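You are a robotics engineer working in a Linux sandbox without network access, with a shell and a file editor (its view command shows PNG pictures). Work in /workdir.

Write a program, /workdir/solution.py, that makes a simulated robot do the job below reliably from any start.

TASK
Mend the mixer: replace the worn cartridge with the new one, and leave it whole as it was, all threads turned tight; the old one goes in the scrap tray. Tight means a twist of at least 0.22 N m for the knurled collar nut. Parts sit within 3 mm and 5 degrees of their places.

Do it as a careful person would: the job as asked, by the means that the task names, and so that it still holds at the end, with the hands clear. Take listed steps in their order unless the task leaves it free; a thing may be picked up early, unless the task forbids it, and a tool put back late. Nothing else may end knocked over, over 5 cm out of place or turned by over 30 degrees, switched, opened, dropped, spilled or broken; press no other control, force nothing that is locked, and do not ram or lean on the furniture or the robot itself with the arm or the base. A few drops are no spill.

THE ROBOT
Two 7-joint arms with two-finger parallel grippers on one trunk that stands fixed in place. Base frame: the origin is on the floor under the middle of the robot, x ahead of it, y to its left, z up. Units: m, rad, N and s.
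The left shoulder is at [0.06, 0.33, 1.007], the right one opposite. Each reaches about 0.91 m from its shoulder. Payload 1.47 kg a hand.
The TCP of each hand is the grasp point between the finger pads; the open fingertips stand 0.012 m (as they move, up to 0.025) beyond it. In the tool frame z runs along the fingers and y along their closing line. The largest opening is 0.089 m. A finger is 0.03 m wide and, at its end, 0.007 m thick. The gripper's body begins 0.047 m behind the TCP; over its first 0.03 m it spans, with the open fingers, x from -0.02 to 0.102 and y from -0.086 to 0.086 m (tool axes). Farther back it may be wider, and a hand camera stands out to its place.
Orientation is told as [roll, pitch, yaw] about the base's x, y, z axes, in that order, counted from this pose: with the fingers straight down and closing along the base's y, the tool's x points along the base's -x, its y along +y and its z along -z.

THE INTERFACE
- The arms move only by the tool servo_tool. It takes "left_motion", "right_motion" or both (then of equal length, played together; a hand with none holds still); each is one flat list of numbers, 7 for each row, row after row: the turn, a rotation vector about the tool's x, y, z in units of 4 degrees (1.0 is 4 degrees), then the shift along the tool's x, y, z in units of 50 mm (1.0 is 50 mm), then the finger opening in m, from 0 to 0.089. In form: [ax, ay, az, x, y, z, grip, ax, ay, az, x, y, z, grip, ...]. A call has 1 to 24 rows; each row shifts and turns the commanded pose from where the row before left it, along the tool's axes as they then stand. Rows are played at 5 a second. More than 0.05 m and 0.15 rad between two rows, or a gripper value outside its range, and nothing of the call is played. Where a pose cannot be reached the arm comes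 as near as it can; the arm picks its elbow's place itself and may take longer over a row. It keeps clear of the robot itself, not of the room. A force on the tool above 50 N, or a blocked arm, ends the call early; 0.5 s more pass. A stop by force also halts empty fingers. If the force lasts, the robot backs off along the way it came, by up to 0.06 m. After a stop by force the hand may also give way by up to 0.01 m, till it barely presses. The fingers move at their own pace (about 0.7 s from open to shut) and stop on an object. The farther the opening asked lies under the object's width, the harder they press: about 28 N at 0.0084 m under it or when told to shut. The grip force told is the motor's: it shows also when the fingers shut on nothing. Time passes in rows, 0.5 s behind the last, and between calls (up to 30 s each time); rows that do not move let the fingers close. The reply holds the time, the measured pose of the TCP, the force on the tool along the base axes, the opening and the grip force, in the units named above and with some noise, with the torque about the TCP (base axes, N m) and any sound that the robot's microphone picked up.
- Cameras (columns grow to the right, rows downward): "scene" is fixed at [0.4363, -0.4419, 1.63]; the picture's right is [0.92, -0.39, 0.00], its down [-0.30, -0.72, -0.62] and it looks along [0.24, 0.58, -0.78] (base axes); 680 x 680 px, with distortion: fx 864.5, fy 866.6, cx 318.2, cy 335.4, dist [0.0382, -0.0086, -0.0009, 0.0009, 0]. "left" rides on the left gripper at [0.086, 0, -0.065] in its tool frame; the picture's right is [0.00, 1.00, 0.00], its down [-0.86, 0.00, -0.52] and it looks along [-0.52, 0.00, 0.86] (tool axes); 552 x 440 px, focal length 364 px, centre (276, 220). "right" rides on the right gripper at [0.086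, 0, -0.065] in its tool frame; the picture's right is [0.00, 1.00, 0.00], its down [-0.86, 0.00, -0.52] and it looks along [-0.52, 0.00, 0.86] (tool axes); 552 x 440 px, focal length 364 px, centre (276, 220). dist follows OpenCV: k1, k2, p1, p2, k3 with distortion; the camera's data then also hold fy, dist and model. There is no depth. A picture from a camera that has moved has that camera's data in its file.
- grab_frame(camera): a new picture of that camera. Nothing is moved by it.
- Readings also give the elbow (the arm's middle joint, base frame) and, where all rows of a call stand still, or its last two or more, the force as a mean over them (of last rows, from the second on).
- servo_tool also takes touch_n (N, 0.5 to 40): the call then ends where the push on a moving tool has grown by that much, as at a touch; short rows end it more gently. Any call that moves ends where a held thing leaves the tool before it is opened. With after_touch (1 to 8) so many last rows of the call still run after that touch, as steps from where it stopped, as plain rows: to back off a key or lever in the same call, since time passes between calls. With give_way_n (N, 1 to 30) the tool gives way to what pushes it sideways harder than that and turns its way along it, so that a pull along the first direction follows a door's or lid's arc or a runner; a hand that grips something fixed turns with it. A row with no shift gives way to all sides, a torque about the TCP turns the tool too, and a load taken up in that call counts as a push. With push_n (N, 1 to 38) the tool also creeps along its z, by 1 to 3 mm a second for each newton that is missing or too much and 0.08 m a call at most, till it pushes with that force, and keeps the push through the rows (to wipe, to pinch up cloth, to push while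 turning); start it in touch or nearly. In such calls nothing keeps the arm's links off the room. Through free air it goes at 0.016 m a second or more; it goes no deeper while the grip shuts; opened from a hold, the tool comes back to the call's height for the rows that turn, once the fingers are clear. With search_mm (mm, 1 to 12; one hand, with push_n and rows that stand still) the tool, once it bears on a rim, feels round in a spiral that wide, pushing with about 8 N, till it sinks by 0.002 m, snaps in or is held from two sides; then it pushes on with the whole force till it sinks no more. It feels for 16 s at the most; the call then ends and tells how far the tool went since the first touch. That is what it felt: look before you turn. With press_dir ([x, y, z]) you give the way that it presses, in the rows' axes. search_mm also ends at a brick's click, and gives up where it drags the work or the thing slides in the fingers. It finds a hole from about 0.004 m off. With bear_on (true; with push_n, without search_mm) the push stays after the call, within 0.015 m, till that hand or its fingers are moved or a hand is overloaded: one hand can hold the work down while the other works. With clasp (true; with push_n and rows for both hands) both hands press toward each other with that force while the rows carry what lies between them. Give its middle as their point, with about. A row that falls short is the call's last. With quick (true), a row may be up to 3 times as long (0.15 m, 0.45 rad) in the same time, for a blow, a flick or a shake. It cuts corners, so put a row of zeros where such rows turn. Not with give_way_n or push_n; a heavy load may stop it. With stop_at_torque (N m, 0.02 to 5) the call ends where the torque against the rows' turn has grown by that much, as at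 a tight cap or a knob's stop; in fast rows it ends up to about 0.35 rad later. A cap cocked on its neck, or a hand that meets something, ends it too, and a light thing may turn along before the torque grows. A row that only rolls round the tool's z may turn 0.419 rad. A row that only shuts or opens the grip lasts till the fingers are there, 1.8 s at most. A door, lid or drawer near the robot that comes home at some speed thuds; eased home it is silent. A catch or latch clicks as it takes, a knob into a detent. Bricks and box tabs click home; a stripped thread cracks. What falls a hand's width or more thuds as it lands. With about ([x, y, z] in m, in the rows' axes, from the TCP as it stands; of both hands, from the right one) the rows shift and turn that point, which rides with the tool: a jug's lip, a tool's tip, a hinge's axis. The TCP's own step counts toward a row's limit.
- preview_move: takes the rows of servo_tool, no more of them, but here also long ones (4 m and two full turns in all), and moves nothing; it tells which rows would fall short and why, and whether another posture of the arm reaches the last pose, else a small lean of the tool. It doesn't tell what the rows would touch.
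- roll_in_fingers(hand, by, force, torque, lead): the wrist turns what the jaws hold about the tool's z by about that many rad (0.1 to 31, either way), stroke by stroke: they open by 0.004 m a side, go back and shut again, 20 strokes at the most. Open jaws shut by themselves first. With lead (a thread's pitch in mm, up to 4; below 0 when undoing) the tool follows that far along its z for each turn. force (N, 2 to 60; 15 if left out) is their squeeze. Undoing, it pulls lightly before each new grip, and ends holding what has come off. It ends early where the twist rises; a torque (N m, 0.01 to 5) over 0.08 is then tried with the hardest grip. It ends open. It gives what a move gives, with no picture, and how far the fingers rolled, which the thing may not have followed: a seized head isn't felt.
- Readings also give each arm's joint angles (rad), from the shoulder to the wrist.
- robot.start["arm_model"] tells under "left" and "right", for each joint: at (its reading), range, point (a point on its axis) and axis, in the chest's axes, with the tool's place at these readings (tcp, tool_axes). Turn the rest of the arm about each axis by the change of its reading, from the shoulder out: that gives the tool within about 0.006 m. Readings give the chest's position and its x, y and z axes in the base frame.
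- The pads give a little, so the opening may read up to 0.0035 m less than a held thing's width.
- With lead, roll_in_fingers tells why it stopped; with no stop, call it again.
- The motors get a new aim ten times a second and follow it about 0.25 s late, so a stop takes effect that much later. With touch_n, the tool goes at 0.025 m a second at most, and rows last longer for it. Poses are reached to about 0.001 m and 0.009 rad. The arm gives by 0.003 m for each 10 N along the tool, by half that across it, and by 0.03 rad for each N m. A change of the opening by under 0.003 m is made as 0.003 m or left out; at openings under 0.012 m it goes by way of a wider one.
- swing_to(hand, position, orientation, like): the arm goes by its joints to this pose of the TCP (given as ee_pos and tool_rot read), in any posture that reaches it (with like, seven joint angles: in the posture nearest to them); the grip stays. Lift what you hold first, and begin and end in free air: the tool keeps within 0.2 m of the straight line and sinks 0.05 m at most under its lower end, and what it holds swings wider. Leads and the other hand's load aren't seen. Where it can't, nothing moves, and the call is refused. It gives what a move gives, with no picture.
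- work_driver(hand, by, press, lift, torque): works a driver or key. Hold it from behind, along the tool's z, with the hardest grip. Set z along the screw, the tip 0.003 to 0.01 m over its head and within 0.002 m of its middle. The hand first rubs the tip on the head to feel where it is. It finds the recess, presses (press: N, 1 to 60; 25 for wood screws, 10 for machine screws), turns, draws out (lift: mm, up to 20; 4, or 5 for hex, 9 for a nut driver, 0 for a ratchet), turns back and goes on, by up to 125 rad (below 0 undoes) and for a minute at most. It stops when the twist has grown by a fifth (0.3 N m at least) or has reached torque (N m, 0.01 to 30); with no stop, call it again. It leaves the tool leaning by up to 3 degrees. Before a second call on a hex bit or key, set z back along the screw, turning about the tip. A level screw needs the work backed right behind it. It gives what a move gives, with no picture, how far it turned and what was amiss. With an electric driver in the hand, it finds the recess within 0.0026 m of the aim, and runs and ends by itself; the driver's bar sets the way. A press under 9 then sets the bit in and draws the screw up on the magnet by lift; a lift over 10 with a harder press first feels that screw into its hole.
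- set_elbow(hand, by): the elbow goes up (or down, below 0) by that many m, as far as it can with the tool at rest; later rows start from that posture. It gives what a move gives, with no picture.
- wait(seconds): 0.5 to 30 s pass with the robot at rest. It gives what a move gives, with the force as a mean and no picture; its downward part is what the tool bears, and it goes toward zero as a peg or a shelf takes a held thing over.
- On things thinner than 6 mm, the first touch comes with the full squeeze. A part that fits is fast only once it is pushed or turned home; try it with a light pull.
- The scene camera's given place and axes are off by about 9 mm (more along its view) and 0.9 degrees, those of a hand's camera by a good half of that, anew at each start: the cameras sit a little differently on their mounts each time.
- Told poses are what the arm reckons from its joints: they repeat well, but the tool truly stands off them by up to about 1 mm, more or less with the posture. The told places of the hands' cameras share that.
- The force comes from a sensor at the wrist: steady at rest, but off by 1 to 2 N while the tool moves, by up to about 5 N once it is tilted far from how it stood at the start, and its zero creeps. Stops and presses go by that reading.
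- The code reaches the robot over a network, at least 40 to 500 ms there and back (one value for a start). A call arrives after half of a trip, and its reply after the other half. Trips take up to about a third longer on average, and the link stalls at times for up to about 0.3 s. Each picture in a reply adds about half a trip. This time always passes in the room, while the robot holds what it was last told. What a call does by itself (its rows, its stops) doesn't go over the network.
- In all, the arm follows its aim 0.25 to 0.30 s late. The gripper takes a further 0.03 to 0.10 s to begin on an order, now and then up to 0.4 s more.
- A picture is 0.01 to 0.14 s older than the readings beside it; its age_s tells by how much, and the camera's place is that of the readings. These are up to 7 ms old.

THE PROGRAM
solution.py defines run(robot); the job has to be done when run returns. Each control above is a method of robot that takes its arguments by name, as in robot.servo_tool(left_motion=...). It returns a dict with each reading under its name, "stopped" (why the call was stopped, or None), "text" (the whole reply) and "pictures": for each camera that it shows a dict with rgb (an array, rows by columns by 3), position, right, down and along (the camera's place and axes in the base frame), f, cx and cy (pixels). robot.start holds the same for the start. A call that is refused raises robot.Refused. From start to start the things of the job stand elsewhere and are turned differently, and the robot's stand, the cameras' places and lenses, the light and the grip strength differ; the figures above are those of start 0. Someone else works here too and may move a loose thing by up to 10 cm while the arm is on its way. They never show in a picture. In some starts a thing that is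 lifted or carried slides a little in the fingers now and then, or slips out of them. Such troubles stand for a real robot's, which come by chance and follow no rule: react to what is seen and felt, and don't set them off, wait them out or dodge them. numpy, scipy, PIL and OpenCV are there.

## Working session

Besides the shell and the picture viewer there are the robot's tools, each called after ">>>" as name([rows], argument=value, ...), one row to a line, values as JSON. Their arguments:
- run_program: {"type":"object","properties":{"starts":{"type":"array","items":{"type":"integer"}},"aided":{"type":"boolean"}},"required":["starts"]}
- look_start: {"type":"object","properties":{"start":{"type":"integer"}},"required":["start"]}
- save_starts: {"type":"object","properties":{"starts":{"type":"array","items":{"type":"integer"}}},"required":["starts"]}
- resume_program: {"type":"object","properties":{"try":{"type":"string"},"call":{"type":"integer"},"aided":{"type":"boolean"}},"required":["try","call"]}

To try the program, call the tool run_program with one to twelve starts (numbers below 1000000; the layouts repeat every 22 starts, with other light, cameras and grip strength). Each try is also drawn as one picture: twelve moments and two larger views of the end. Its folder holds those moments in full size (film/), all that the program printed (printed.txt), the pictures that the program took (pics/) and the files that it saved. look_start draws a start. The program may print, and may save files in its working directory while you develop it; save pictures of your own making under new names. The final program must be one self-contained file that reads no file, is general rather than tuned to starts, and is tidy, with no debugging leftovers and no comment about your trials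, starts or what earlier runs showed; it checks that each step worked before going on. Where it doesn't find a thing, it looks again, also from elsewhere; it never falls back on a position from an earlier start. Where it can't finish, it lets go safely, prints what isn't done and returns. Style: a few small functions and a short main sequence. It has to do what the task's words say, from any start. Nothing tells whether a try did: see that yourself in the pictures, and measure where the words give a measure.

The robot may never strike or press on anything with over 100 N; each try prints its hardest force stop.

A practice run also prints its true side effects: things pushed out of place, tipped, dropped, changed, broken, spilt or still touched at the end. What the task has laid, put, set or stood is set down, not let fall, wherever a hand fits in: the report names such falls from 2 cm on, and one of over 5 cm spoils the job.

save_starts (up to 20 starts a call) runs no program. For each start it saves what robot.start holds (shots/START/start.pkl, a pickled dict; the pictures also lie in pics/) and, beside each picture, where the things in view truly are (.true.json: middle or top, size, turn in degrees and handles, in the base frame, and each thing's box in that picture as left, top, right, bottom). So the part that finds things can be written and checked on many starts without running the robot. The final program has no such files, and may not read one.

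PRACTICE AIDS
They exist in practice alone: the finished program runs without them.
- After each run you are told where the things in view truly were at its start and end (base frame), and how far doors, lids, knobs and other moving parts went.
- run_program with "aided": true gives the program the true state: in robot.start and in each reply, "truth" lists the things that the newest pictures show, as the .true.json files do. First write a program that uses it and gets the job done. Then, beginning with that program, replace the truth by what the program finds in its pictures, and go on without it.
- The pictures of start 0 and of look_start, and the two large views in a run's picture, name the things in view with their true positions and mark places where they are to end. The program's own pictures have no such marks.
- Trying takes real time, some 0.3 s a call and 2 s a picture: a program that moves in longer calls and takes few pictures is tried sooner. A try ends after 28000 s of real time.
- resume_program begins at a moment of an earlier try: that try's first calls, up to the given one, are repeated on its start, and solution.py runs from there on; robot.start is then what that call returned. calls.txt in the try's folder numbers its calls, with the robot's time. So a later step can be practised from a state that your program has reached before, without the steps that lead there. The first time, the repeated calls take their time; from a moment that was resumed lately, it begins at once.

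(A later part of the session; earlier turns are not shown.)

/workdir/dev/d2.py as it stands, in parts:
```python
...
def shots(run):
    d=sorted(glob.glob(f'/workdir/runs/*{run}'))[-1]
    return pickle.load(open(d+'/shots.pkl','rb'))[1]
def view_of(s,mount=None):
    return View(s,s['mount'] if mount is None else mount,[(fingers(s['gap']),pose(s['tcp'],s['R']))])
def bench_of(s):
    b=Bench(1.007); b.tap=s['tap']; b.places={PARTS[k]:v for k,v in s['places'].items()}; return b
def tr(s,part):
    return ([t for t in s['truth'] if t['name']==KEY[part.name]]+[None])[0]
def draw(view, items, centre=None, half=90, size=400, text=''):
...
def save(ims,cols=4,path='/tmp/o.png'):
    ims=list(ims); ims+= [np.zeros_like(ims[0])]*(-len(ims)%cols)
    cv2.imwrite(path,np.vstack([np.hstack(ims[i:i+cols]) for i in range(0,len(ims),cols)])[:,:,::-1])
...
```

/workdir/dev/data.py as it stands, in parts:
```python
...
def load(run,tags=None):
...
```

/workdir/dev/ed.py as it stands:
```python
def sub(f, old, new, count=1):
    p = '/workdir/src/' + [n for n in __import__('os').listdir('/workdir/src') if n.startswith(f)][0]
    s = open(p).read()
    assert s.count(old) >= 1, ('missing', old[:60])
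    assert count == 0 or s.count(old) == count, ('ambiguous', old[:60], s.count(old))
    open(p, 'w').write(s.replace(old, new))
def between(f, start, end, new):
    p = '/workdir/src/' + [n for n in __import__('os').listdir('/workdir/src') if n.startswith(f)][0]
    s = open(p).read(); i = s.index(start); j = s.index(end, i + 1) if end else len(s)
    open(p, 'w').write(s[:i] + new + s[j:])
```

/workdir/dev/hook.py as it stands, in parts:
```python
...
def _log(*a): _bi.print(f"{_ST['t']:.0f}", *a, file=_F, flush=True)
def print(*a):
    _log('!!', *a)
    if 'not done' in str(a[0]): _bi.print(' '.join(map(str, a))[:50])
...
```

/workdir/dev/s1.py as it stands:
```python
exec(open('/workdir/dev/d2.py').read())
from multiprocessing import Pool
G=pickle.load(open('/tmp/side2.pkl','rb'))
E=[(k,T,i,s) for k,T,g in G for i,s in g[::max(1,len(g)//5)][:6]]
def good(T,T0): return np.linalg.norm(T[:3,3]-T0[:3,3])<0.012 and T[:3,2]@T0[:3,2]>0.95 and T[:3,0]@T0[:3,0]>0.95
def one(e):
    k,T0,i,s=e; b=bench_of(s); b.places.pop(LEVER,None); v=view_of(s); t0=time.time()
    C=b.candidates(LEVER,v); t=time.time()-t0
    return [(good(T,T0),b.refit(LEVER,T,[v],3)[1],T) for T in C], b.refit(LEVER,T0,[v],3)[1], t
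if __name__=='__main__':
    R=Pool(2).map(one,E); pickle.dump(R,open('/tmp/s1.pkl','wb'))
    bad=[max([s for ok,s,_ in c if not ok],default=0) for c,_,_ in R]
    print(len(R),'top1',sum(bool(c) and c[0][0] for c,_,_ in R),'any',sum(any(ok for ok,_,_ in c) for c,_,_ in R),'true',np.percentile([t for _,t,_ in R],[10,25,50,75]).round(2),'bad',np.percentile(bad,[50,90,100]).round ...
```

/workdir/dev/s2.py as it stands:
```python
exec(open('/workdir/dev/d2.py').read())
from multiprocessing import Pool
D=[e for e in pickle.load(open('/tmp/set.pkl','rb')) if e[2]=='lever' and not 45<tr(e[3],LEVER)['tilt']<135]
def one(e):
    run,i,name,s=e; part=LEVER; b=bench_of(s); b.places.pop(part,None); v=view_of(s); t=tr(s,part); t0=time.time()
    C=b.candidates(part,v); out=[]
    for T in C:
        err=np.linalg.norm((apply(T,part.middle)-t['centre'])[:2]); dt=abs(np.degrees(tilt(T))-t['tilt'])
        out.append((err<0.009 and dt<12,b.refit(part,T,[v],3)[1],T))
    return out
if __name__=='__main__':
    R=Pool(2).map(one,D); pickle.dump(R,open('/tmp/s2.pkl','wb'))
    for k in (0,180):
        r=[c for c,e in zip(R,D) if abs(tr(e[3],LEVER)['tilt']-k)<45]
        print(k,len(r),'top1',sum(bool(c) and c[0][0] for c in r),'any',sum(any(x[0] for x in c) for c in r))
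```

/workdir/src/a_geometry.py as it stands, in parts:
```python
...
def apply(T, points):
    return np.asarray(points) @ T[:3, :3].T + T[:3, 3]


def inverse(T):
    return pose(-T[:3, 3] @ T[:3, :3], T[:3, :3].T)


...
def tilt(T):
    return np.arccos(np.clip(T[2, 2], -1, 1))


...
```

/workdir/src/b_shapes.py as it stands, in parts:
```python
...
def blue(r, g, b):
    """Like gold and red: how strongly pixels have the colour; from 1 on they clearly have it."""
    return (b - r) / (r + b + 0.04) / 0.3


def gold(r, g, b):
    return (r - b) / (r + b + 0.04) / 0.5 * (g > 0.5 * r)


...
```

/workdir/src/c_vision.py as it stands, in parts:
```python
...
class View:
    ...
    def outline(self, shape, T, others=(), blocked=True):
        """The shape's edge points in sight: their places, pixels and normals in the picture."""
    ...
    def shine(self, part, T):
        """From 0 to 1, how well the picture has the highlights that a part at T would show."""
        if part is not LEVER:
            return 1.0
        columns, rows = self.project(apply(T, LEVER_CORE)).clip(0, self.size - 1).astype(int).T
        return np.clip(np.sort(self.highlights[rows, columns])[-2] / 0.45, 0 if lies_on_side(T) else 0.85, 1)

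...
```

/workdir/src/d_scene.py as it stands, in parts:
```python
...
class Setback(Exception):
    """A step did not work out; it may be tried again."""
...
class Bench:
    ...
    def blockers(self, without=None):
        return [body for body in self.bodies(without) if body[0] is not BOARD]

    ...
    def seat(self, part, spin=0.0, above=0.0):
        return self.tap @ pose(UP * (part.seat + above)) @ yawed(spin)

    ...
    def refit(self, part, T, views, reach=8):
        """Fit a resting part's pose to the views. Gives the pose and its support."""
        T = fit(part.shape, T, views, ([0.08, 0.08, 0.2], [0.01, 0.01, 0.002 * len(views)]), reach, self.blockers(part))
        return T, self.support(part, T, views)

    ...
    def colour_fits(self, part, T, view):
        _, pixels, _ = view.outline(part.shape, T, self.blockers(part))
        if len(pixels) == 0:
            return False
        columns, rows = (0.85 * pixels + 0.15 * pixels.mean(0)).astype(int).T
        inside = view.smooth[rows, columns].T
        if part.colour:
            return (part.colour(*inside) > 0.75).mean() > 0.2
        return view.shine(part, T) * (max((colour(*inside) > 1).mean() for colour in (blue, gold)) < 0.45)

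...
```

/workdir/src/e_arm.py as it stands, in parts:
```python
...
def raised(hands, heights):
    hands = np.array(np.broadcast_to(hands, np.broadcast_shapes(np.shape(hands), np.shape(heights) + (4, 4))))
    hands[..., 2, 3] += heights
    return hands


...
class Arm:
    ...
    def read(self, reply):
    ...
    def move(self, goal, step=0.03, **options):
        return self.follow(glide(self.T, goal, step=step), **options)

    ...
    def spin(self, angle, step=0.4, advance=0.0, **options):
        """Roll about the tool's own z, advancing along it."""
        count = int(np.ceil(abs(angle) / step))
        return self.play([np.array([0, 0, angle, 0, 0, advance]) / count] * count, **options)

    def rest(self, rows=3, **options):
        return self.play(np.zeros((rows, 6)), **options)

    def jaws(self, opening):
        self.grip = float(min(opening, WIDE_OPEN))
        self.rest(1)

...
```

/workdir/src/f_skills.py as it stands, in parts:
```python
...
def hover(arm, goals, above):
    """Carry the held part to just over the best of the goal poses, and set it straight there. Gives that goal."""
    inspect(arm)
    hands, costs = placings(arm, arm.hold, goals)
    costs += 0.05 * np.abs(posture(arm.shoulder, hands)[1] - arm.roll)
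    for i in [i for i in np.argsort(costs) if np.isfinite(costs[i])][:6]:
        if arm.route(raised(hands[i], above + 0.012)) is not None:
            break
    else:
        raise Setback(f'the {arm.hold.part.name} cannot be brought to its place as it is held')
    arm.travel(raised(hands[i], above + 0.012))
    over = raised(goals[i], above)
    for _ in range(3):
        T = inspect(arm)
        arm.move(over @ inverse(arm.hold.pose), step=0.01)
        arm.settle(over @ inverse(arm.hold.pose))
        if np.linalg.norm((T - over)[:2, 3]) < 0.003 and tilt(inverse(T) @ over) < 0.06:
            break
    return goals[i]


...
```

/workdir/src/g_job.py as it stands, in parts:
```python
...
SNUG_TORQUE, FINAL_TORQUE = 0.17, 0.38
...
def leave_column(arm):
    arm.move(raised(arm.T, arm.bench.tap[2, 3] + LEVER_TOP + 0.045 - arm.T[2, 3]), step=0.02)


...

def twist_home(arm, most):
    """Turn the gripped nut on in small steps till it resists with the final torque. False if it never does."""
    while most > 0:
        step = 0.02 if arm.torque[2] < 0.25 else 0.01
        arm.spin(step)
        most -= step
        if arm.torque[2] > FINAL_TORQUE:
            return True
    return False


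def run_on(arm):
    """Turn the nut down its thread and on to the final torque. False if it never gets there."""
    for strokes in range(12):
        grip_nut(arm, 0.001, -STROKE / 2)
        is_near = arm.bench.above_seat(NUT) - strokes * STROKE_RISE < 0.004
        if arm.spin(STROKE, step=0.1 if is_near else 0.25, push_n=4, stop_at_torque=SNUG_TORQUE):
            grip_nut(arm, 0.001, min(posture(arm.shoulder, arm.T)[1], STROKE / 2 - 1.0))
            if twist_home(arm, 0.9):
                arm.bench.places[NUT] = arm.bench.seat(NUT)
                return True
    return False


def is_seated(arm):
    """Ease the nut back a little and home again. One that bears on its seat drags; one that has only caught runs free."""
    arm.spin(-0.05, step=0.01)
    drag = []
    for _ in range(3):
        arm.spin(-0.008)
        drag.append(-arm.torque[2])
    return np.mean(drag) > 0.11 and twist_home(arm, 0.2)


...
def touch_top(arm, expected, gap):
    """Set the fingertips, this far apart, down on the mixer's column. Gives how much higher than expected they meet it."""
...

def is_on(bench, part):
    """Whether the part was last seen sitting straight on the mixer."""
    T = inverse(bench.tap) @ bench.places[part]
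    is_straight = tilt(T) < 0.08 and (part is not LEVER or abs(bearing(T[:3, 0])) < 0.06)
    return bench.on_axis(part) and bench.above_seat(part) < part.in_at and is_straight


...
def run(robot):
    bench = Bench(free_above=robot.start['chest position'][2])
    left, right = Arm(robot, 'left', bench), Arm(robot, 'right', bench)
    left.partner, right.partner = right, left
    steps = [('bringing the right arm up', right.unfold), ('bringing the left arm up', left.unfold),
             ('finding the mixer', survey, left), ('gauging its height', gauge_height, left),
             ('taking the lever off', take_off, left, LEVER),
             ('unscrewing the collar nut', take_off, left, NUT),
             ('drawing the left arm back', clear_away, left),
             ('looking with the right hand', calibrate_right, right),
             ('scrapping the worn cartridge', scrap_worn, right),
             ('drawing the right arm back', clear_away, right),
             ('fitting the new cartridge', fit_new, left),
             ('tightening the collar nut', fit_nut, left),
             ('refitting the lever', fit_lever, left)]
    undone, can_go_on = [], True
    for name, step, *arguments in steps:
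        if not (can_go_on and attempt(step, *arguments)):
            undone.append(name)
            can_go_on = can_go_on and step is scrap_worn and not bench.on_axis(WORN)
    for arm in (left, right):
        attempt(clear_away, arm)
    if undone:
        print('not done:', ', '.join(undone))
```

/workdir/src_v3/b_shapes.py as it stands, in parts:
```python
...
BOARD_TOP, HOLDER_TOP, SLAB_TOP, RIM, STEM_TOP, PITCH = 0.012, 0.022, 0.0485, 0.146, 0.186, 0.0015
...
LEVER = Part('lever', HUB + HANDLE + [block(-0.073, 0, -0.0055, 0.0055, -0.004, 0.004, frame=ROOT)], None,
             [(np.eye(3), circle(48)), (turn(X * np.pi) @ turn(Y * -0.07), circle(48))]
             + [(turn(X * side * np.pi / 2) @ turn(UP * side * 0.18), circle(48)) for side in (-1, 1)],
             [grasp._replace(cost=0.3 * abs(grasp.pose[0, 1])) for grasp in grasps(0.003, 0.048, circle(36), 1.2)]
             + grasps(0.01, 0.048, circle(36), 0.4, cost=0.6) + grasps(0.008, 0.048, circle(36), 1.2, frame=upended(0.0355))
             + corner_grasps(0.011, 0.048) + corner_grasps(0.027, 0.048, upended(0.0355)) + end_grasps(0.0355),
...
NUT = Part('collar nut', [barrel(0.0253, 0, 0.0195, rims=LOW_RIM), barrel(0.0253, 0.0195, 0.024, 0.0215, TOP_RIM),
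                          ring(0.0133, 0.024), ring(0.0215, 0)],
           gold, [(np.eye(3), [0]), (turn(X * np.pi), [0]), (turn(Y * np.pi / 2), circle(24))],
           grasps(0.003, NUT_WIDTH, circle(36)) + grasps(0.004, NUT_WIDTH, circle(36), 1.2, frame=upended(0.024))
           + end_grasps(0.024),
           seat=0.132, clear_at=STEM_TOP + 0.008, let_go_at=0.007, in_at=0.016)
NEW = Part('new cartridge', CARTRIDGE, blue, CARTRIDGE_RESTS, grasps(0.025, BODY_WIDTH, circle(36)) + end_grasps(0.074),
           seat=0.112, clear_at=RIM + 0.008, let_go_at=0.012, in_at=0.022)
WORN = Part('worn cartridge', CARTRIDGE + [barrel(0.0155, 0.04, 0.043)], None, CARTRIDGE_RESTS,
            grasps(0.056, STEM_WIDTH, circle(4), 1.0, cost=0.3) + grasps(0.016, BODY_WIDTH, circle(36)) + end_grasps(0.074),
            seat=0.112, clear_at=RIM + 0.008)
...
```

```bash
cd /workdir; export OMP_NUM_THREADS=1 OPENBLAS_NUM_THREADS=1; cat > /tmp/e.py <<'E'
exec(open('/workdir/dev/ed.py').read())
between('g','def twist_home(','def run_on','''def twist_home(arm):
    """Turn the gripped nut on in small steps till it resists with the final torque. False if it never does."""
    start = arm.roll
    while abs(arm.roll - start) < 0.75:
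        if arm.spin(0.02 if arm.torque[2] < 0.25 else 0.01) or arm.torque[2] > FINAL_TORQUE:
            break
    return arm.torque[2] > FINAL_TORQUE


''')
sub('g','''    start = arm.roll
    while abs(arm.roll - start) < 0.75:
        if arm.spin(0.02 if arm.torque[2] < 0.25 else 0.01) or arm.torque[2] > FINAL_TORQUE:
            break
    return arm.torque[2] > FINAL_TORQUE
''','''    for _ in range(45):
        arm.spin(0.02 if arm.torque[2] < 0.25 else 0.01)
        if arm.torque[2] > FINAL_TORQUE:
            return True
    return False
''')
sub('g','twist_home(arm, 0.9)','twist_home(arm)')
sub('g','twist_home(arm, 0.2)','twist_home(arm)')
sub('g','STROKE / 2 - 1.0','STROKE / 2 - 1.6')
sub('g','tilt(T) < 0.08 and','tilt(T) < 0.11 and')
E
python3 /tmp/e.py; python3 dev/s2.py; python3 - <<'E'
import pickle,numpy as np
R2=pickle.load(open('/tmp/s2.pkl','rb'))
print(np.percentile([max(s for ok,s,_ in c if ok) for c in R2 if any(x[0] for x in c)],[0,3,10,50]).round(2), np.percentile([max([s for ok,s,_ in c if not ok]+[0]) for c in R2],[50,90,100]).round(2))
E
```

```text
0 143 top1 128 any 128
180 33 top1 30 any 30
[0.25 0.35 0.39 0.48] [0.17 0.3  0.47]
```

```bash
cd /workdir; export OMP_NUM_THREADS=1 OPENBLAS_NUM_THREADS=1; python3 dev/s1.py; python3 dev/s3.py
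```

```text
75 top1 61 any 67 true [0.18 0.24 0.29 0.35] bad [0.2  0.27 0.34] true>bad 63 t 8.7
75 top1 71 sup [0.02 0.24 0.26 0.29] true [0.02 0.13 0.23 0.27] wrong [(0.13, 0.01, 26), (0.01, 0.01, 15), (0.19, 0.01, 16), (0.14, 0.1, 30)]
pos err [ 1.6  3.5 11.5] pieces [[0.04 0.15 0.29]
 [0.11 0.18 0.31]]
```

```bash
cd /workdir; dev/build; rm -rf src_v4; cp -r src src_v4
```

```text
1738 solution.py
```

>>> run_program(starts=[97,98,99,100,101,102,103,104,105,106,107,108], aided=true)

```text
start 97: the program ran to its end; ended at 745 s after 461 calls; force stops 0; side effects: none; picture: runs/044_start97/film.png
truly, at the start (base frame, m): new cartridge middle [0.585, 0.43, 0.777], turned -129.0 degrees; knurled collar nut middle [0.68, 0.17, 0.884], turned -90.0 degrees; tap lever middle [0.644, 0.17, 0.921], turned -90.0 degrees; scrap tray inside top [0.755, -0.062, 0.756], turned -90.0 degrees
truly, at the end (base frame, m): knurled collar nut middle [0.681, 0.17, 0.885], turned 170.0 degrees; tap lever middle [0.645, 0.169, 0.921], turned -89.0 degrees; worn cartridge middle [0.755, -0.062, 0.793], turned -30.0 degrees; scrap tray inside top [0.755, -0.062, 0.756], turned -90.0 degrees

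start 98: the program ran to its end; ended at 1076 s after 658 calls; force stops 0; side effects: none; picture: runs/044_start98/film.png
truly, at the start (base frame, m): new cartridge middle [0.672, 0.337, 0.789], turned -8.0 degrees; knurled collar nut middle [0.68, 0.17, 0.884], turned -90.0 degrees; tap lever middle [0.644, 0.17, 0.921], turned -90.0 degrees; scrap tray inside top [0.755, -0.062, 0.756], turned -90.0 degrees; mixer tap middle [0.68, 0.126, 0.819], turned -90.0 degrees
truly, at the end (base frame, m): knurled collar nut middle [0.681, 0.17, 0.885], turned -62.0 degrees; tap lever middle [0.645, 0.171, 0.921], turned -92.0 degrees; worn cartridge middle [0.757, -0.06, 0.793], turned -30.0 degrees; scrap tray inside top [0.756, -0.062, 0.756], turned -90.0 degrees

start 99: the program ran to its end; ended at 700 s after 453 calls; force stops 0; side effects: none; picture: runs/044_start99/film.png
truly, at the start (base frame, m): new cartridge middle [0.569, 0.224, 0.777], turned 163.0 degrees; knurled collar nut middle [0.68, 0.07, 0.884], turned -90.0 degrees; tap lever middle [0.644, 0.07, 0.921], turned -90.0 degrees; scrap tray inside top [0.755, -0.162, 0.756], turned -90.0 degrees
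truly, at the end (base frame, m): knurled collar nut middle [0.68, 0.069, 0.885], turned 173.0 degrees; tap lever middle [0.644, 0.068, 0.921], turned -88.0 degrees; worn cartridge middle [0.757, -0.161, 0.793], turned -106.0 degrees; scrap tray inside top [0.755, -0.162, 0.756], turned -90.0 degrees

start 100: the program ran to its end; ended at 746 s after 463 calls; force stops 0; side effects: none; picture: runs/044_start100/film.png
truly, at the start (base frame, m): new cartridge middle [0.729, 0.241, 0.789], turned 138.0 degrees; knurled collar nut middle [0.68, 0.07, 0.884], turned -90.0 degrees; tap lever middle [0.644, 0.07, 0.921], turned -90.0 degrees; scrap tray inside top [0.755, -0.162, 0.756], turned -90.0 degrees
truly, at the end (base frame, m): knurled collar nut middle [0.68, 0.07, 0.885], turned 174.0 degrees; tap lever middle [0.644, 0.069, 0.921], turned -88.0 degrees; worn cartridge middle [0.758, -0.161, 0.793], turned -104.0 degrees; scrap tray inside top [0.755, -0.162, 0.756], turned -90.0 degrees

start 101: the program ran to its end; ended at 699 s after 432 calls; force stops 0; side effects: none; picture: runs/044_start101/film.png
truly, at the start (base frame, m): new cartridge middle [0.578, 0.287, 0.777], turned -109.0 degrees; knurled collar nut middle [0.68, 0.07, 0.884], turned -90.0 degrees; tap lever middle [0.644, 0.07, 0.921], turned -90.0 degrees; scrap tray inside top [0.755, -0.162, 0.756], turned -90.0 degrees
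truly, at the end (base frame, m): knurled collar nut middle [0.68, 0.07, 0.885], turned -170.0 degrees; tap lever middle [0.644, 0.069, 0.921], turned -88.0 degrees; worn cartridge middle [0.756, -0.164, 0.793], turned -90.0 degrees; scrap tray inside top [0.755, -0.162, 0.756], turned -90.0 degrees

start 102: the program ran to its end; ended at 1118 s after 596 calls; force stops 2, the hardest at 54 N; side effects: none; picture: runs/044_start102/film.png
truly, at the start (base frame, m): new cartridge middle [0.643, 0.214, 0.789], turned 135.0 degrees; knurled collar nut middle [0.68, 0.07, 0.884], turned -90.0 degrees; tap lever middle [0.644, 0.07, 0.921], turned -90.0 degrees; scrap tray inside top [0.755, -0.162, 0.756], turned -90.0 degrees
truly, at the end (base frame, m): new cartridge middle [0.685, 0.087, 0.826], turned -89.0 degrees; knurled collar nut middle [0.668, 0.432, 0.752], turned -151.0 degrees; tap lever middle [0.532, 0.388, 0.757], turned 144.0 degrees; worn cartridge middle [0.679, 0.046, 0.889], turned -86.0 degrees; scrap tray inside top [0.755, -0.185, 0.756], turned -90.0 degrees
not done: fitting the new cartridge, tightening th

start 103: the program ran to its end; ended at 797 s after 501 calls; force stops 0; side effects: none; picture: runs/044_start103/film.png
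truly, at the start (base frame, m): new cartridge middle [0.578, 0.28, 0.777], turned -140.0 degrees; knurled collar nut middle [0.68, 0.17, 0.884], turned -90.0 degrees; tap lever middle [0.644, 0.17, 0.921], turned -90.0 degrees; scrap tray inside top [0.755, -0.062, 0.756], turned -90.0 degrees
truly, at the end (base frame, m): knurled collar nut middle [0.681, 0.17, 0.885], turned 168.0 degrees; tap lever middle [0.645, 0.169, 0.921], turned -88.0 degrees; worn cartridge middle [0.756, -0.063, 0.793], turned -30.0 degrees; scrap tray inside top [0.755, -0.062, 0.756], turned -90.0 degrees
truly, parts that move: laser bracket slides from 0 (shut) to 160 (open) mm: -0 at the start, -0 to -0 on the way, -0 at the end

start 104: the program ran to its end; ended at 1014 s after 552 calls; force stops 0; side effects: none; picture: runs/044_start104/film.png
truly, at the start (base frame, m): new cartridge middle [0.59, 0.311, 0.777], turned -139.0 degrees; knurled collar nut middle [0.68, 0.07, 0.884], turned -90.0 degrees; tap lever middle [0.644, 0.07, 0.921], turned -90.0 degrees; scrap tray inside top [0.755, -0.162, 0.756], turned -90.0 degrees
truly, at the end (base frame, m): knurled collar nut middle [0.68, 0.07, 0.885], turned 175.0 degrees; tap lever middle [0.645, 0.07, 0.921], turned -89.0 degrees; worn cartridge middle [0.756, -0.16, 0.793], turned -105.0 degrees; scrap tray inside top [0.755, -0.162, 0.756], turned -90.0 degrees

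start 105: the program ran to its end; ended at 753 s after 460 calls; force stops 0; side effects: none; picture: runs/044_start105/film.png
truly, at the start (base frame, m): new cartridge middle [0.718, 0.207, 0.789], turned 62.0 degrees; knurled collar nut middle [0.68, 0.07, 0.884], turned -90.0 degrees; tap lever middle [0.644, 0.07, 0.921], turned -90.0 degrees; scrap tray inside top [0.755, -0.162, 0.756], turned -90.0 degrees; mixer tap middle [0.68, 0.026, 0.819], turned -90.0 degrees
truly, at the end (base frame, m): knurled collar nut middle [0.68, 0.07, 0.885], turned 172.0 degrees; tap lever middle [0.645, 0.069, 0.921], turned -89.0 degrees; worn cartridge middle [0.759, -0.162, 0.793], turned -90.0 degrees; scrap tray inside top [0.755, -0.162, 0.756], turned -90.0 degrees

start 106: the program ran to its end; ended at 747 s after 461 calls; force stops 0; side effects: none; picture: runs/044_start106/film.png
truly, at the start (base frame, m): new cartridge middle [0.659, 0.219, 0.789], turned -127.0 degrees; knurled collar nut middle [0.68, 0.07, 0.884], turned -90.0 degrees; tap lever middle [0.644, 0.07, 0.921], turned -90.0 degrees; scrap tray inside top [0.755, -0.162, 0.756], turned -90.0 degrees
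truly, at the end (base frame, m): knurled collar nut middle [0.68, 0.07, 0.885], turned 178.0 degrees; tap lever middle [0.644, 0.07, 0.921], turned -90.0 degrees; worn cartridge middle [0.758, -0.161, 0.793], turned -90.0 degrees; scrap tray inside top [0.755, -0.162, 0.756], turned -90.0 degrees

start 107: the program ran to its end; ended at 768 s after 445 calls; force stops 0; side effects: none; picture: runs/044_start107/film.png
truly, at the start (base frame, m): new cartridge middle [0.561, 0.283, 0.757], turned -93.0 degrees; knurled collar nut middle [0.68, 0.07, 0.884], turned -90.0 degrees; tap lever middle [0.644, 0.07, 0.921], turned -90.0 degrees; scrap tray inside top [0.755, -0.162, 0.756], turned -90.0 degrees
truly, at the end (base frame, m): knurled collar nut middle [0.68, 0.07, 0.885], turned -171.0 degrees; tap lever middle [0.644, 0.069, 0.921], turned -88.0 degrees

start 108: the program ran to its end; ended at 1058 s after 599 calls; force stops 0; side effects: none; picture: runs/044_start108/film.png
truly, at the start (base frame, m): new cartridge middle [0.569, 0.221, 0.777], turned 58.0 degrees; knurled collar nut middle [0.68, 0.07, 0.884], turned -90.0 degrees; tap lever middle [0.644, 0.07, 0.921], turned -90.0 degrees; scrap tray inside top [0.755, -0.162, 0.756], turned -90.0 degrees
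truly, at the end (base frame, m): knurled collar nut middle [0.681, 0.07, 0.885], turned -4.0 degrees; tap lever middle [0.645, 0.069, 0.921], turned -88.0 degrees; worn cartridge middle [0.758, -0.162, 0.793], turned -90.0 degrees; scrap tray inside top [0.755, -0.162, 0.756], turned -90.0 degrees
```

```bash
cd /workdir; for d in runs/044*; do echo "${d##*_}: $(grep '!!' $d/log.txt | cut -d' ' -f3- | cut -c1-60 | uniq -c | tr -s ' ' | tr '\n' ';' | cut -c1-330)"; done; dev/lg 044_start102 175 | grep -v "grip_nut" | head -40
```

```text
start100: 
start101:  1 the collar nut is no longer where it was;
start102:  1 the lever slipped out of the fingers; 1 the worn cartridge slipped out of the fingers; 1 the new cartridge cannot be taken as it lies; 1 the new cartridge does not go in; 1 the fingers closed to 0 mm instead of 25 mm; 1 the new cartridge does not go in; 1 the fingers closed to 0 mm instead of 25 mm; 1 the fingers closed to 0 
start103:  1 the new cartridge slipped out of the fingers; 1 the lever cannot be brought to its place as it is held;
start104:  1 the lever slipped out of the fingers; 1 the fingers met something on their way to the collar nut; 1 the lever is no longer where it was; 1 the fingers met something on their way to the lever;
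start105: 
start106: 
start107: 
start108:  1 the collar nut slipped out of the fingers;
start97: 
start98:  1 the collar nut slipped out of the fingers;
start99: 
65 survey[8] tap [0.6797 0.0703 0.7383] 0.1 mount [-5. -8.9 0.2 -5.1 1.1 1.8] ['lever', 'collar nut', 'worn cartridge', 'new cartridge', 'scrap tray'] cpu8.1
78 touch_top[8] 0.194 0.7 tapz 0.7383 abs -1.0 
96 ~ heard: pop 
104 take[8] l p[0.6799 0.07 0.9612] lean12 roll-0.47/-0.45 g0.0481 
105 inspect[9] lever true [0.644, 0.07, 0.955] y-90 t0 err [-0.5 -0.1 -1.4] y-90 t0 in hand [-37.1 0.1 -0. ] sup 0.56 
111 ~ heard: thud stopped in row 24 (left hand): the held thing left the tool; the commanded pose is now the measured one 
113 !! the lever slipped out of the fingers
124 locate[11] lever true [0.532, 0.388, 0.757] y144 t175 err [-0.3 0.3 0.6] y-36 t174 sup [0.6, 0.66] cpu4.6
245 inspect[12] collar true [0.68, 0.07, 0.944] y-171 t0 err [0.7 0.4 0.1] y-90 t1 in hand [-0.7 0.2 13.5] sup 0.71 
254 inspect[13] collar true [0.669, 0.431, 0.794] y-152 t1 err [ 0.7 -0.3 -0.2] y-75 t0 in hand [-1.1 0.3 14.1] sup 0.68 
262 inspect[14] collar true [0.668, 0.432, 0.752] y-151 t0 err [ 1.2 -0.3 0.1] y-75 t0 in hand [-0.9 0.5 14.2] sup 0.67 
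265 release[14] l p[0.6676 0.4313 0.7989] lean1 roll-1.99/-2.21 g0.0649 
311 locate[19] scrap true [0.755, -0.162, 0.766] y-90 t0 err [0.2 0.9 1.8] y-90 t0 sup [0.38, 0.38] 
334 ~ stopped in row 8 (right hand): the held thing left the tool; the commanded pose is now the measured one [0.845, 0.757, -0.353, 1.1, 0.021, 0.991, 0.611]
336 !! the worn cartridge slipped out of the fingers
346 locate[21] scrap true [0.755, -0.162, 0.766] y-90 t0 err [ 0.7 -0.3 1.6] y-90 t2 sup [0.28, 0.37] 
401 locate[29] worn c true [0.68, 0.071, 0.889] y-90 t0 err [ -36.7 143. -100.2] y-122 t0 sup [0.34, 0.41] cpu11.0
424 take[30] r p[0.6405 0.211 0.8574] lean34 roll-0.21/-0.24 g0.0092 
424 inspect[30] worn c true [0.68, 0.071, 0.889] y-90 t0 err [-36.6 143.4 -79.5] y-130 t0 in hand [-22.8 -0. 42.4] sup 0.10 
433 inspect[30] worn c true [0.68, 0.071, 0.889] y-90 t0 err [ 75.6 -233. -33.4] y-120 t0 in hand [-22.8 -0. 42.4] sup 0.00 
435 inspect[31] worn c true [0.68, 0.071, 0.889] y-90 t0 err [ 75.3 -233.2 -44.2] y-120 t0 in hand [-22.8 -0. 42.4] sup 0.03 
437 inspect[31] worn c true [0.68, 0.071, 0.889] y-90 t0 err [ 76.4 -232.2 -49.7] y-120 t0 in hand [-22.8 -0. 42.4] sup 0.04 
446 inspect[31] worn c true [0.68, 0.071, 0.889] y-90 t0 err [ 75.9 -232.1 -95.1] y-120 t0 in hand [-22.8 -0. 42.4] sup -0.03 
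448 release[31] r p[ 0.745 -0.1793 0.8663] lean34 roll-1.33/-1.44 g0.0231 
460 locate[33] worn c true [0.68, 0.071, 0.889] y-90 t0 err [ 82.2 -221.2 -96.1] y-208 t15 sup [0.37, 0.41] cpu2.5
510 locate[42] new ca true [0.762, -0.15, 0.792] y150 t15 err [-0.2 0.3 1.4] y-206 t15 sup [0.32, 0.56] cpu3.1
544 locate[46] new ca true [0.762, -0.15, 0.792] y150 t15 err [0.1 0.1 0.2] y-208 t15 sup [0.45, 0.5] 
568 take[47] r p[ 0.7601 -0.1513 0.8283] lean15 roll1.55/1.79 g0.0344 
568 inspect[48] new ca true [0.762, -0.15, 0.812] y150 t15 err [1.4 0.7 0.5] y-205 t15 in hand [-4.3 -0.9 15.5] sup 0.52 
576 inspect[49] new ca true [0.563, -0.002, 0.817] y176 t15 err [ 0.9 0.6 -0.4] y-180 t15 in hand [-4.5 -0.9 15.6] sup 0.56 
583 inspect[50] new ca true [0.564, -0.002, 0.776] y176 t15 err [0.1 1.1 0.3] y-180 t15 in hand [-4.4 -0.7 15.3] sup 0.52 
587 release[50] r p[ 0.5481 -0.0024 0.8477] lean14 roll1.52/1.76 g0.0487 
592 !! the new cartridge cannot be taken as it lies
602 locate[52] new ca true [0.563, -0.001, 0.776] y176 t15 err [-0.4 0.4 0.6] y-185 t15 sup [0.6, 0.61] 
625 take[53] l p[ 0.5631 -0.004 0.8099] lean3 roll1.00/1.02 g0.0349 
626 inspect[54] new ca true [0.563, -0.002, 0.796] y176 t15 err [ 0.6 1.4 -0.2] y-185 t15 in hand [-2.4 -0.3 14.1] sup 0.43 
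631 inspect[55] new ca true [0.675, 0.063, 0.947] y-165 t2 err [0.2 0.6 0. ] y-166 t2 in hand [-2.4 -0. 14. ] sup 0.51 
635 ~ stopped in row 1 (left hand): the force on the tool passed its limit at 51 N (the readings are from after the stop); the commanded pose is now the mea [0.316, 0.632, 0.0
637 inspect[56] new ca true [0.681, 0.063, 0.947] y-170 t4 err [ 0.3 1.1 -0.3] y-165 t4 in hand [ 0.4 -0.1 9.2] sup 0.48 
640 ~ stopped in row 1 (left hand): the arm was blocked (hand on something outside); the commanded pose is now the measured one [0.328, 0.663, 0.051, 1.169, 0.11, 1.211, -0.98
```

View /workdir/runs/044_start102/film.png

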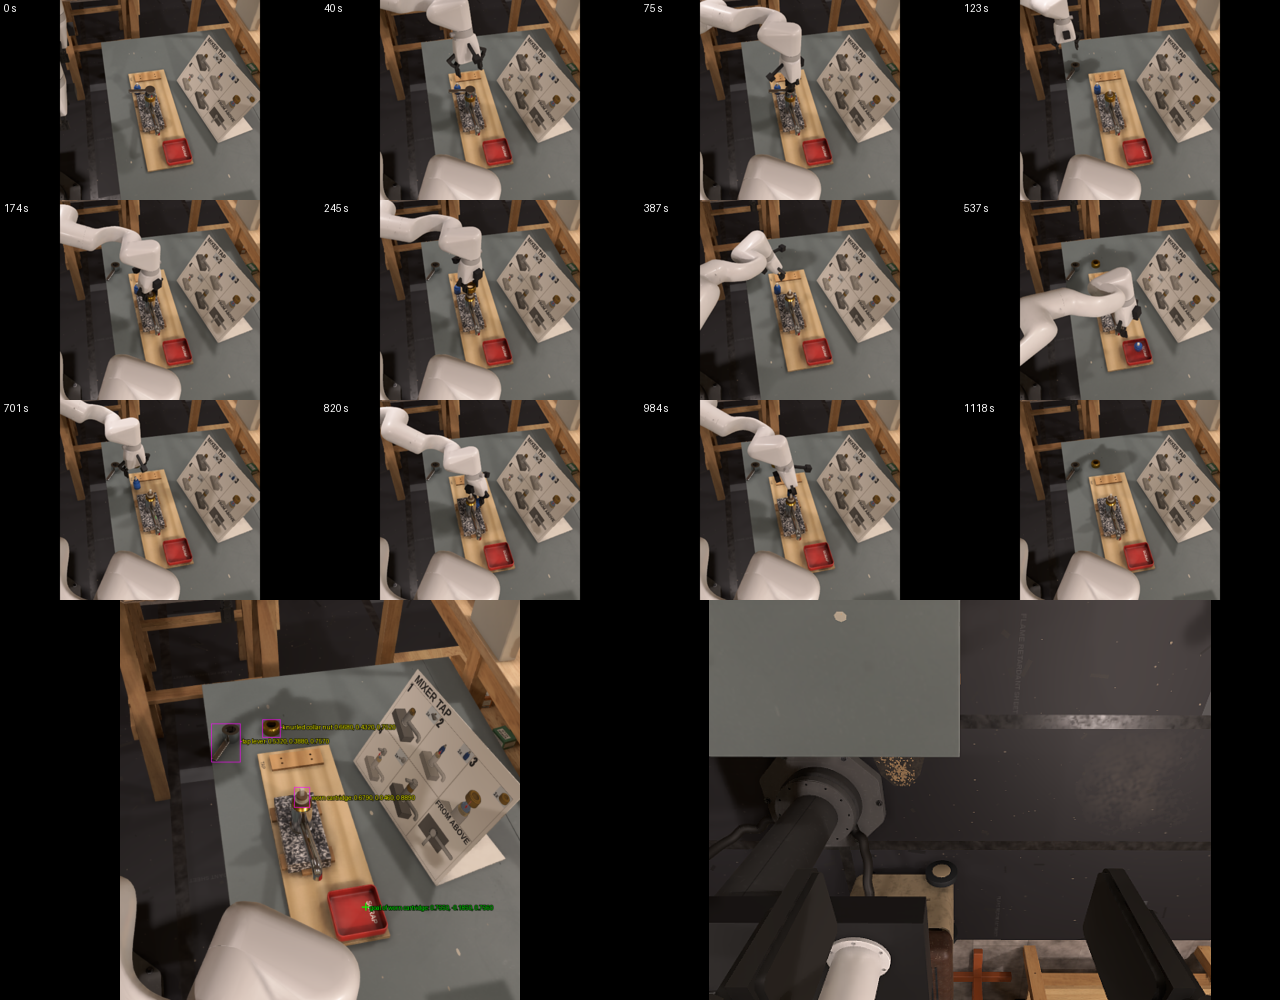

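```bash
cd /workdir; export OMP_NUM_THREADS=1 OPENBLAS_NUM_THREADS=1; cat > /tmp/a.py <<'E'
exec(open('/workdir/dev/d2.py').read())
S=shots('044_start102'); ims=[]
for i in (22,23,24,25,28,29,32,33):
    s=S[i]; v=view_of(s); b=bench_of(s); b.places.pop(WORN,None)
    T=b.seat(WORN) if i<28 else S[30 if i<32 else 34]['places']['worn cartridge']
    T2,sup=b.refit(WORN,T,[v],4)
    _, px, _ = v.outline(WORN.shape, T, b.blockers(WORN))
    cols,rows=(0.85*px+0.15*px.mean(0)).astype(int).T if len(px) else ([0],[0])
    bl=blue(*v.smooth[rows,cols].T); go=gold(*v.smooth[rows,cols].T)
    ims.append(draw(v,[(WORN.shape,T)],apply(T,WORN.middle),half=80,size=300,text=f"{i} sup {sup:.2f} n{len(px)} b{(bl>1).mean():.2f}/{(bl>.75).mean():.2f} g{(go>1).mean():.2f}"))
print(S[28]['places']['new cartridge'][:3,3])
save(ims,4)
E
python3 /tmp/a.py
```

```text
[0.6452 0.2181 0.75  ]
```

View /tmp/o.png

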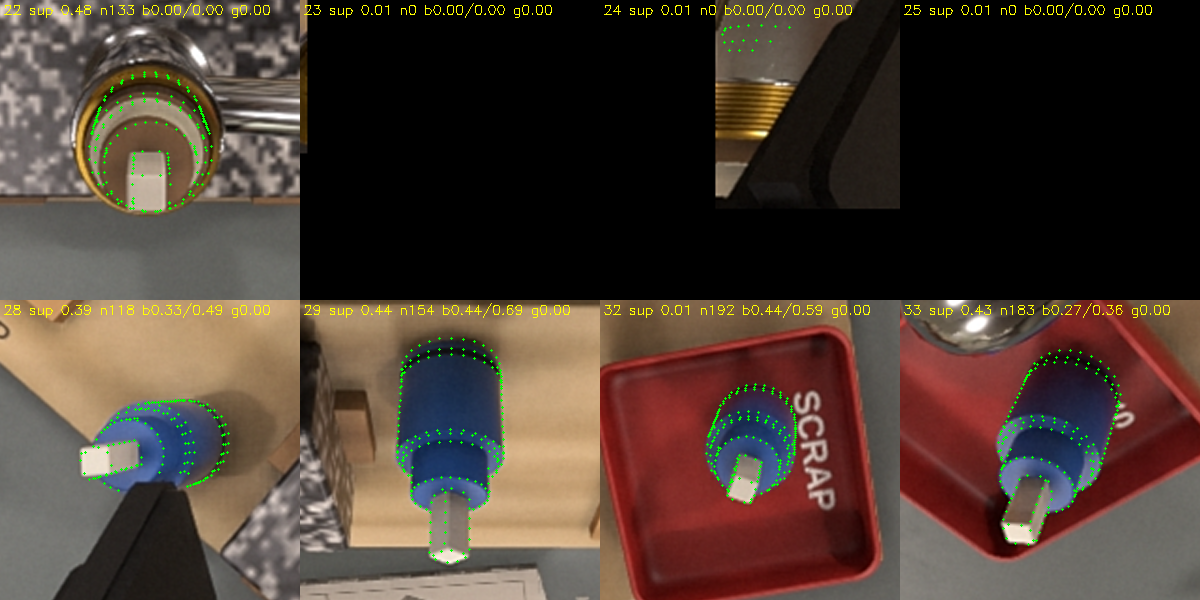

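```bash
cd /workdir; export OMP_NUM_THREADS=1 OPENBLAS_NUM_THREADS=1; cat > /tmp/a.py <<'E'
exec(open('/workdir/dev/d2.py').read())
from collections import defaultdict
R=defaultdict(list)
for d in sorted(glob.glob('/workdir/runs/03[019]_*'))+sorted(glob.glob('/workdir/runs/04[1-9]*')):
    S=pickle.load(open(d+'/shots.pkl','rb'))[1]
    for i,s in enumerate(S[:-1]):
        if s['tap'] is None or s['hold'] or not s['tag'].startswith('look_at') or 'survey' in s['tag']: continue
        v=None
        for part in (WORN,NEW,LEVER,NUT):
            T=S[i+1]['places'].get(part.name); t=tr(s,part)
            if T is None or not t or np.linalg.norm(apply(T,part.middle)-t['centre'])>0.005: continue
            v=v or view_of(s); b=bench_of(s)
            _,px,_=v.outline(part.shape,T,b.blockers(part))
            if len(px)<60 or np.linalg.norm(v.eye-T[:3,3])>0.35: continue
            cols,rows=(0.85*px+0.15*px.mean(0)).astype(int).T; ins=v.smooth[rows,cols].T
            R[part.name].append([(blue(*ins)>0.75).mean(),(blue(*ins)>1).mean(),(gold(*ins)>1).mean(),(gold(*ins)>.75).mean()])
for k,r in R.items():
    r=np.array(r); print(k,len(r),*[np.percentile(r[:,j],[0,2,50,98,100]).round(2) for j in range(4)])
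E
python3 /tmp/a.py; dev/lg 044_start103 160 | grep -B4 -A3 "cannot be brought"; dev/lg 044_start104 160 | grep -B2 -A1 "met some"
```

```text
lever 491 [0.   0.   0.   0.   0.14] [0.   0.   0.   0.   0.11] [0.   0.   0.   0.23 0.61] [0.   0.   0.   0.29 0.65]
collar nut 201 [0.   0.   0.   0.16 0.21] [0.   0.   0.   0.12 0.18] [0.01 0.18 0.58 0.87 0.94] [0.07 0.3  0.67 0.93 0.99]
worn cartridge 298 [0. 0. 0. 0. 0.] [0. 0. 0. 0. 0.] [0.   0.   0.   0.18 0.54] [0.   0.   0.02 0.45 0.58]
new cartridge 196 [0.07 0.29 0.66 0.92 1.  ] [0.   0.19 0.54 0.89 0.97] [0.   0.   0.   0.   0.21] [0.   0.   0.   0.01 0.34]
663 touch_top[39] 0.158 -0.0 tapz 0.7394 abs -0.6 
675 locate[41] lever true [0.619, 0.53, 0.762] y-60 t0 err [ 2.2 -1.7 -2.7] y-58 t2 sup [0.54, 0.48] 
693 take[42] l p[0.6513 0.5472 0.7861] lean1 roll-0.11/-0.19 g0.0483 
694 inspect[43] lever true [0.62, 0.531, 0.76] y-63 t9 err [ 1. -2. -1.6] y-61 t9 in hand [-36. -0.6 26.7] sup 0.44 
694 !! the lever cannot be brought to its place as it is held
696 inspect[44] lever true [0.62, 0.531, 0.76] y-63 t9 err [ 0.2 -0.5 -1.6] y-63 t9 in hand [-35.9 -2.3 26.7] sup 0.49 
699 inspect[45] lever true [0.62, 0.53, 0.804] y-75 t1 err [-0.5 0.3 -1.7] y-76 t0 in hand [-36.1 -2.8 26.9] sup 0.58 
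705 inspect[46] lever true [0.619, 0.531, 0.762] y-74 t0 err [ 0.3 -1.5 -1.1] y-74 t1 in hand [-35.9 -2. 26.5] sup 0.63 
499 touch_top[31] 0.186 -0.1 tapz 0.7392 abs -0.9 
512 locate[33] collar true [0.619, 0.431, 0.752] y-152 t0 err [-0.5 -0.3 0.4] y-75 t1 sup [0.69, 0.72] 
521 !! the fingers met something on their way to the collar nut
529 locate[36] collar true [0.677, 0.433, 0.752] y-154 t0 err [-0.2 -0.9 0.5] y-90 t1 sup [0.64, 0.69] 
--
732 !! the lever is no longer where it was
749 locate[45] lever true [0.599, 0.024, 0.763] y-132 t90 err [-1.3 -3.8 1.8] y-223 t90 sup [0.26, 0.21] cpu12.2
770 !! the fingers met something on their way to the lever
794 locate[48] lever true [0.599, 0.025, 0.763] y-129 t90 err [-1.1 -3.4 2.4] y-221 t90 sup [0.19, 0.26] cpu21.1
```

```bash
cd /workdir; cat > /tmp/e.py <<'E'
exec(open('/workdir/dev/ed.py').read())
sub('d',"return view.shine(part, T) * (max((colour(*inside) > 1).mean() for colour in (blue, gold)) < 0.45)",
 "return view.shine(part, T) * ((blue(*inside) > 0.75).mean() < 0.1 and (gold(*inside) > 1).mean() < 0.45)")
sub('f',"""        arm.move(over @ inverse(arm.hold.pose), step=0.01)
        arm.settle""","""        if arm.move(over @ inverse(arm.hold.pose), step=0.005, touch_n=6):
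            arm.move(raised(arm.T, 0.02))
            raise Setback(f'the {arm.hold.part.name} met something over its place')
        arm.settle""")
sub('g','def is_on(bench, part):','''def check_bore(left):
    """Feel for a cartridge's stem, to make sure that the mixer is empty."""
    is_empty = touch_top(left, STEM_TOP, 0.0) < -0.008
    leave_column(left)
    if not is_empty:
        raise Setback('there is still a cartridge in the mixer')


def is_on(bench, part):''')
sub('g',"""             ('fitting the new cartridge'""","""             ('making sure that the mixer is empty', check_bore, left),
             ('fitting the new cartridge'""")
E
python3 /tmp/e.py; cat > dev/drop2.py <<'E'

import random as _rd
_DROPPED = {}
_lift = lift
def lift(arm, rise):
    name = arm.hold.part.name
    if name not in _DROPPED and rise > 0.021:
        _DROPPED[name] = 1
        rng = _rd.Random(hash((round(float(arm.bench.tap[0, 3]), 6), len(_DROPPED))))
        h = rng.uniform(0.3, 1.0) * rise
        _lift(arm, h); arm.jaws(arm.hold.width + 0.01); _log('DROP', name, round(h, 3)); arm.rest(3); arm.jaws(0)
    return _lift(arm, rise)
_insert_move = hover
def hover(arm, goals, above):
    r = _insert_move(arm, goals, above)
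    name = arm.hold.part.name + ' in'
    if name not in _DROPPED and _tb.extract_stack()[-2].name == 'insert' and arm.hold.part is not NEW:
        _DROPPED[name] = 1
        arm.jaws(arm.hold.width + 0.01); _log('DROP', name); arm.rest(3); arm.jaws(0)
    return r
E
dev/build dev/drop2.py
```

```text
1769 solution.py
```

>>> run_program(starts=[102,97,99,105,106,88], aided=true)

```text
start 102: the program ran to its end; ended at 1021 s after 571 calls; force stops 0; side effects: tap cartridge on the floor; picture: runs/045_start102/film.png
truly, at the start (base frame, m): new cartridge middle [0.643, 0.214, 0.789], turned 135.0 degrees; knurled collar nut middle [0.68, 0.07, 0.884], turned -90.0 degrees; tap lever middle [0.644, 0.07, 0.921], turned -90.0 degrees; scrap tray inside top [0.755, -0.162, 0.756], turned -90.0 degrees
truly, at the end (base frame, m): new cartridge middle [0.267, -0.009, 0.02], turned 24.0 degrees; knurled collar nut middle [0.518, 0.071, 0.752], turned -20.0 degrees; tap lever middle [0.621, 0.43, 0.762], turned -60.0 degrees; worn cartridge middle [0.751, -0.159, 0.774], turned -165.0 degrees; scrap tray inside top [0.753, -0.159, 0.756], turned -90.0 degrees
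not done: fitting the new cartridge, tightening th

start 97: the program ran to its end; ended at 3539 s after 1702 calls; force stops 0; side effects: tap worn on the floor; tap collar on the floor; tap worn was dropped, not set down; picture: runs/045_start97/film.png
truly, at the start (base frame, m): new cartridge middle [0.585, 0.43, 0.777], turned -129.0 degrees; knurled collar nut middle [0.68, 0.17, 0.884], turned -90.0 degrees; tap lever middle [0.644, 0.17, 0.921], turned -90.0 degrees; scrap tray inside top [0.755, -0.062, 0.756], turned -90.0 degrees
truly, at the end (base frame, m): new cartridge middle [0.68, 0.17, 0.889], turned 89.0 degrees; tap lever middle [0.669, 0.531, 0.762], turned -60.0 degrees; worn cartridge middle [0.035, 0.272, 0.019], turned -153.0 degrees
truly, parts that move: laser bracket slides from 0 (shut) to 160 (open) mm: -0 at the start, -0 to -0 on the way, -0 at the end
not done: scrapping the worn cartridge, tightening

start 99: the program ran to its end; ended at 3150 s after 1602 calls; force stops 2, the hardest at 54 N; side effects: tap board tipped; mixer tap tipped; tap board on the floor; mixer tap on the floor; tap worn on the floor; mixer tap was pushed out of place; picture: runs/045_start99/film.png
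truly, at the start (base frame, m): new cartridge middle [0.569, 0.224, 0.777], turned 163.0 degrees; knurled collar nut middle [0.68, 0.07, 0.884], turned -90.0 degrees; tap lever middle [0.644, 0.07, 0.921], turned -90.0 degrees; scrap tray inside top [0.755, -0.162, 0.756], turned -90.0 degrees
truly, at the end (base frame, m): new cartridge middle [0.68, 0.069, 0.777], turned 179.0 degrees; knurled collar nut middle [0.72, 0.559, 0.752], turned 141.0 degrees; tap lever middle [0.634, 0.522, 0.762], turned -1.0 degrees; worn cartridge middle [0.139, -0.426, 0.02], turned -89.0 degrees; scrap tray inside top [0.602, -0.464, 0.744], turned -51.0 degrees; scrap tray middle [0.602, -0.464, 0.754], turned -51.0 degrees
not done: scrapping the worn cartridge, fitting th

start 105: the program ran to its end; ended at 1179 s after 714 calls; force stops 0; side effects: none; picture: runs/045_start105/film.png
truly, at the start (base frame, m): new cartridge middle [0.718, 0.207, 0.789], turned 62.0 degrees; knurled collar nut middle [0.68, 0.07, 0.884], turned -90.0 degrees; tap lever middle [0.644, 0.07, 0.921], turned -90.0 degrees; scrap tray inside top [0.755, -0.162, 0.756], turned -90.0 degrees; mixer tap middle [0.68, 0.026, 0.819], turned -90.0 degrees
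truly, at the end (base frame, m): knurled collar nut middle [0.681, 0.069, 0.885], turned -69.0 degrees; tap lever middle [0.645, 0.069, 0.921], turned -90.0 degrees; worn cartridge middle [0.757, -0.163, 0.793], turned -90.0 degrees; scrap tray inside top [0.755, -0.162, 0.756], turned -90.0 degrees

start 106: the program ran to its end; ended at 2463 s after 1197 calls; force stops 0; side effects: tap worn on the floor; tap worn was dropped, not set down; picture: runs/045_start106/film.png
truly, at the start (base frame, m): new cartridge middle [0.659, 0.219, 0.789], turned -127.0 degrees; knurled collar nut middle [0.68, 0.07, 0.884], turned -90.0 degrees; tap lever middle [0.644, 0.07, 0.921], turned -90.0 degrees; scrap tray inside top [0.755, -0.162, 0.756], turned -90.0 degrees
truly, at the end (base frame, m): knurled collar nut middle [0.68, 0.07, 0.885], turned -57.0 degrees; tap lever middle [0.644, 0.07, 0.921], turned -90.0 degrees; scrap tray inside top [0.755, -0.162, 0.756], turned -90.0 degrees
not done: scrapping the worn cartridge

start 88: the program ran to its end; ended at 1327 s after 713 calls; force stops 0; side effects: tap worn was dropped, not set down; picture: runs/045_start88/film.png
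truly, at the start (base frame, m): new cartridge middle [0.575, 0.206, 0.777], turned -23.0 degrees; knurled collar nut middle [0.68, 0.12, 0.884], turned -90.0 degrees; tap lever middle [0.644, 0.12, 0.921], turned -90.0 degrees; scrap tray inside top [0.755, -0.112, 0.756], turned -90.0 degrees
truly, at the end (base frame, m): knurled collar nut middle [0.68, 0.119, 0.885], turned 54.0 degrees; tap lever middle [0.645, 0.12, 0.921], turned -91.0 degrees; worn cartridge middle [0.572, 0.252, 0.757], turned -131.0 degrees; scrap tray inside top [0.755, -0.112, 0.756], turned -90.0 degrees
not done: scrapping the worn cartridge
```

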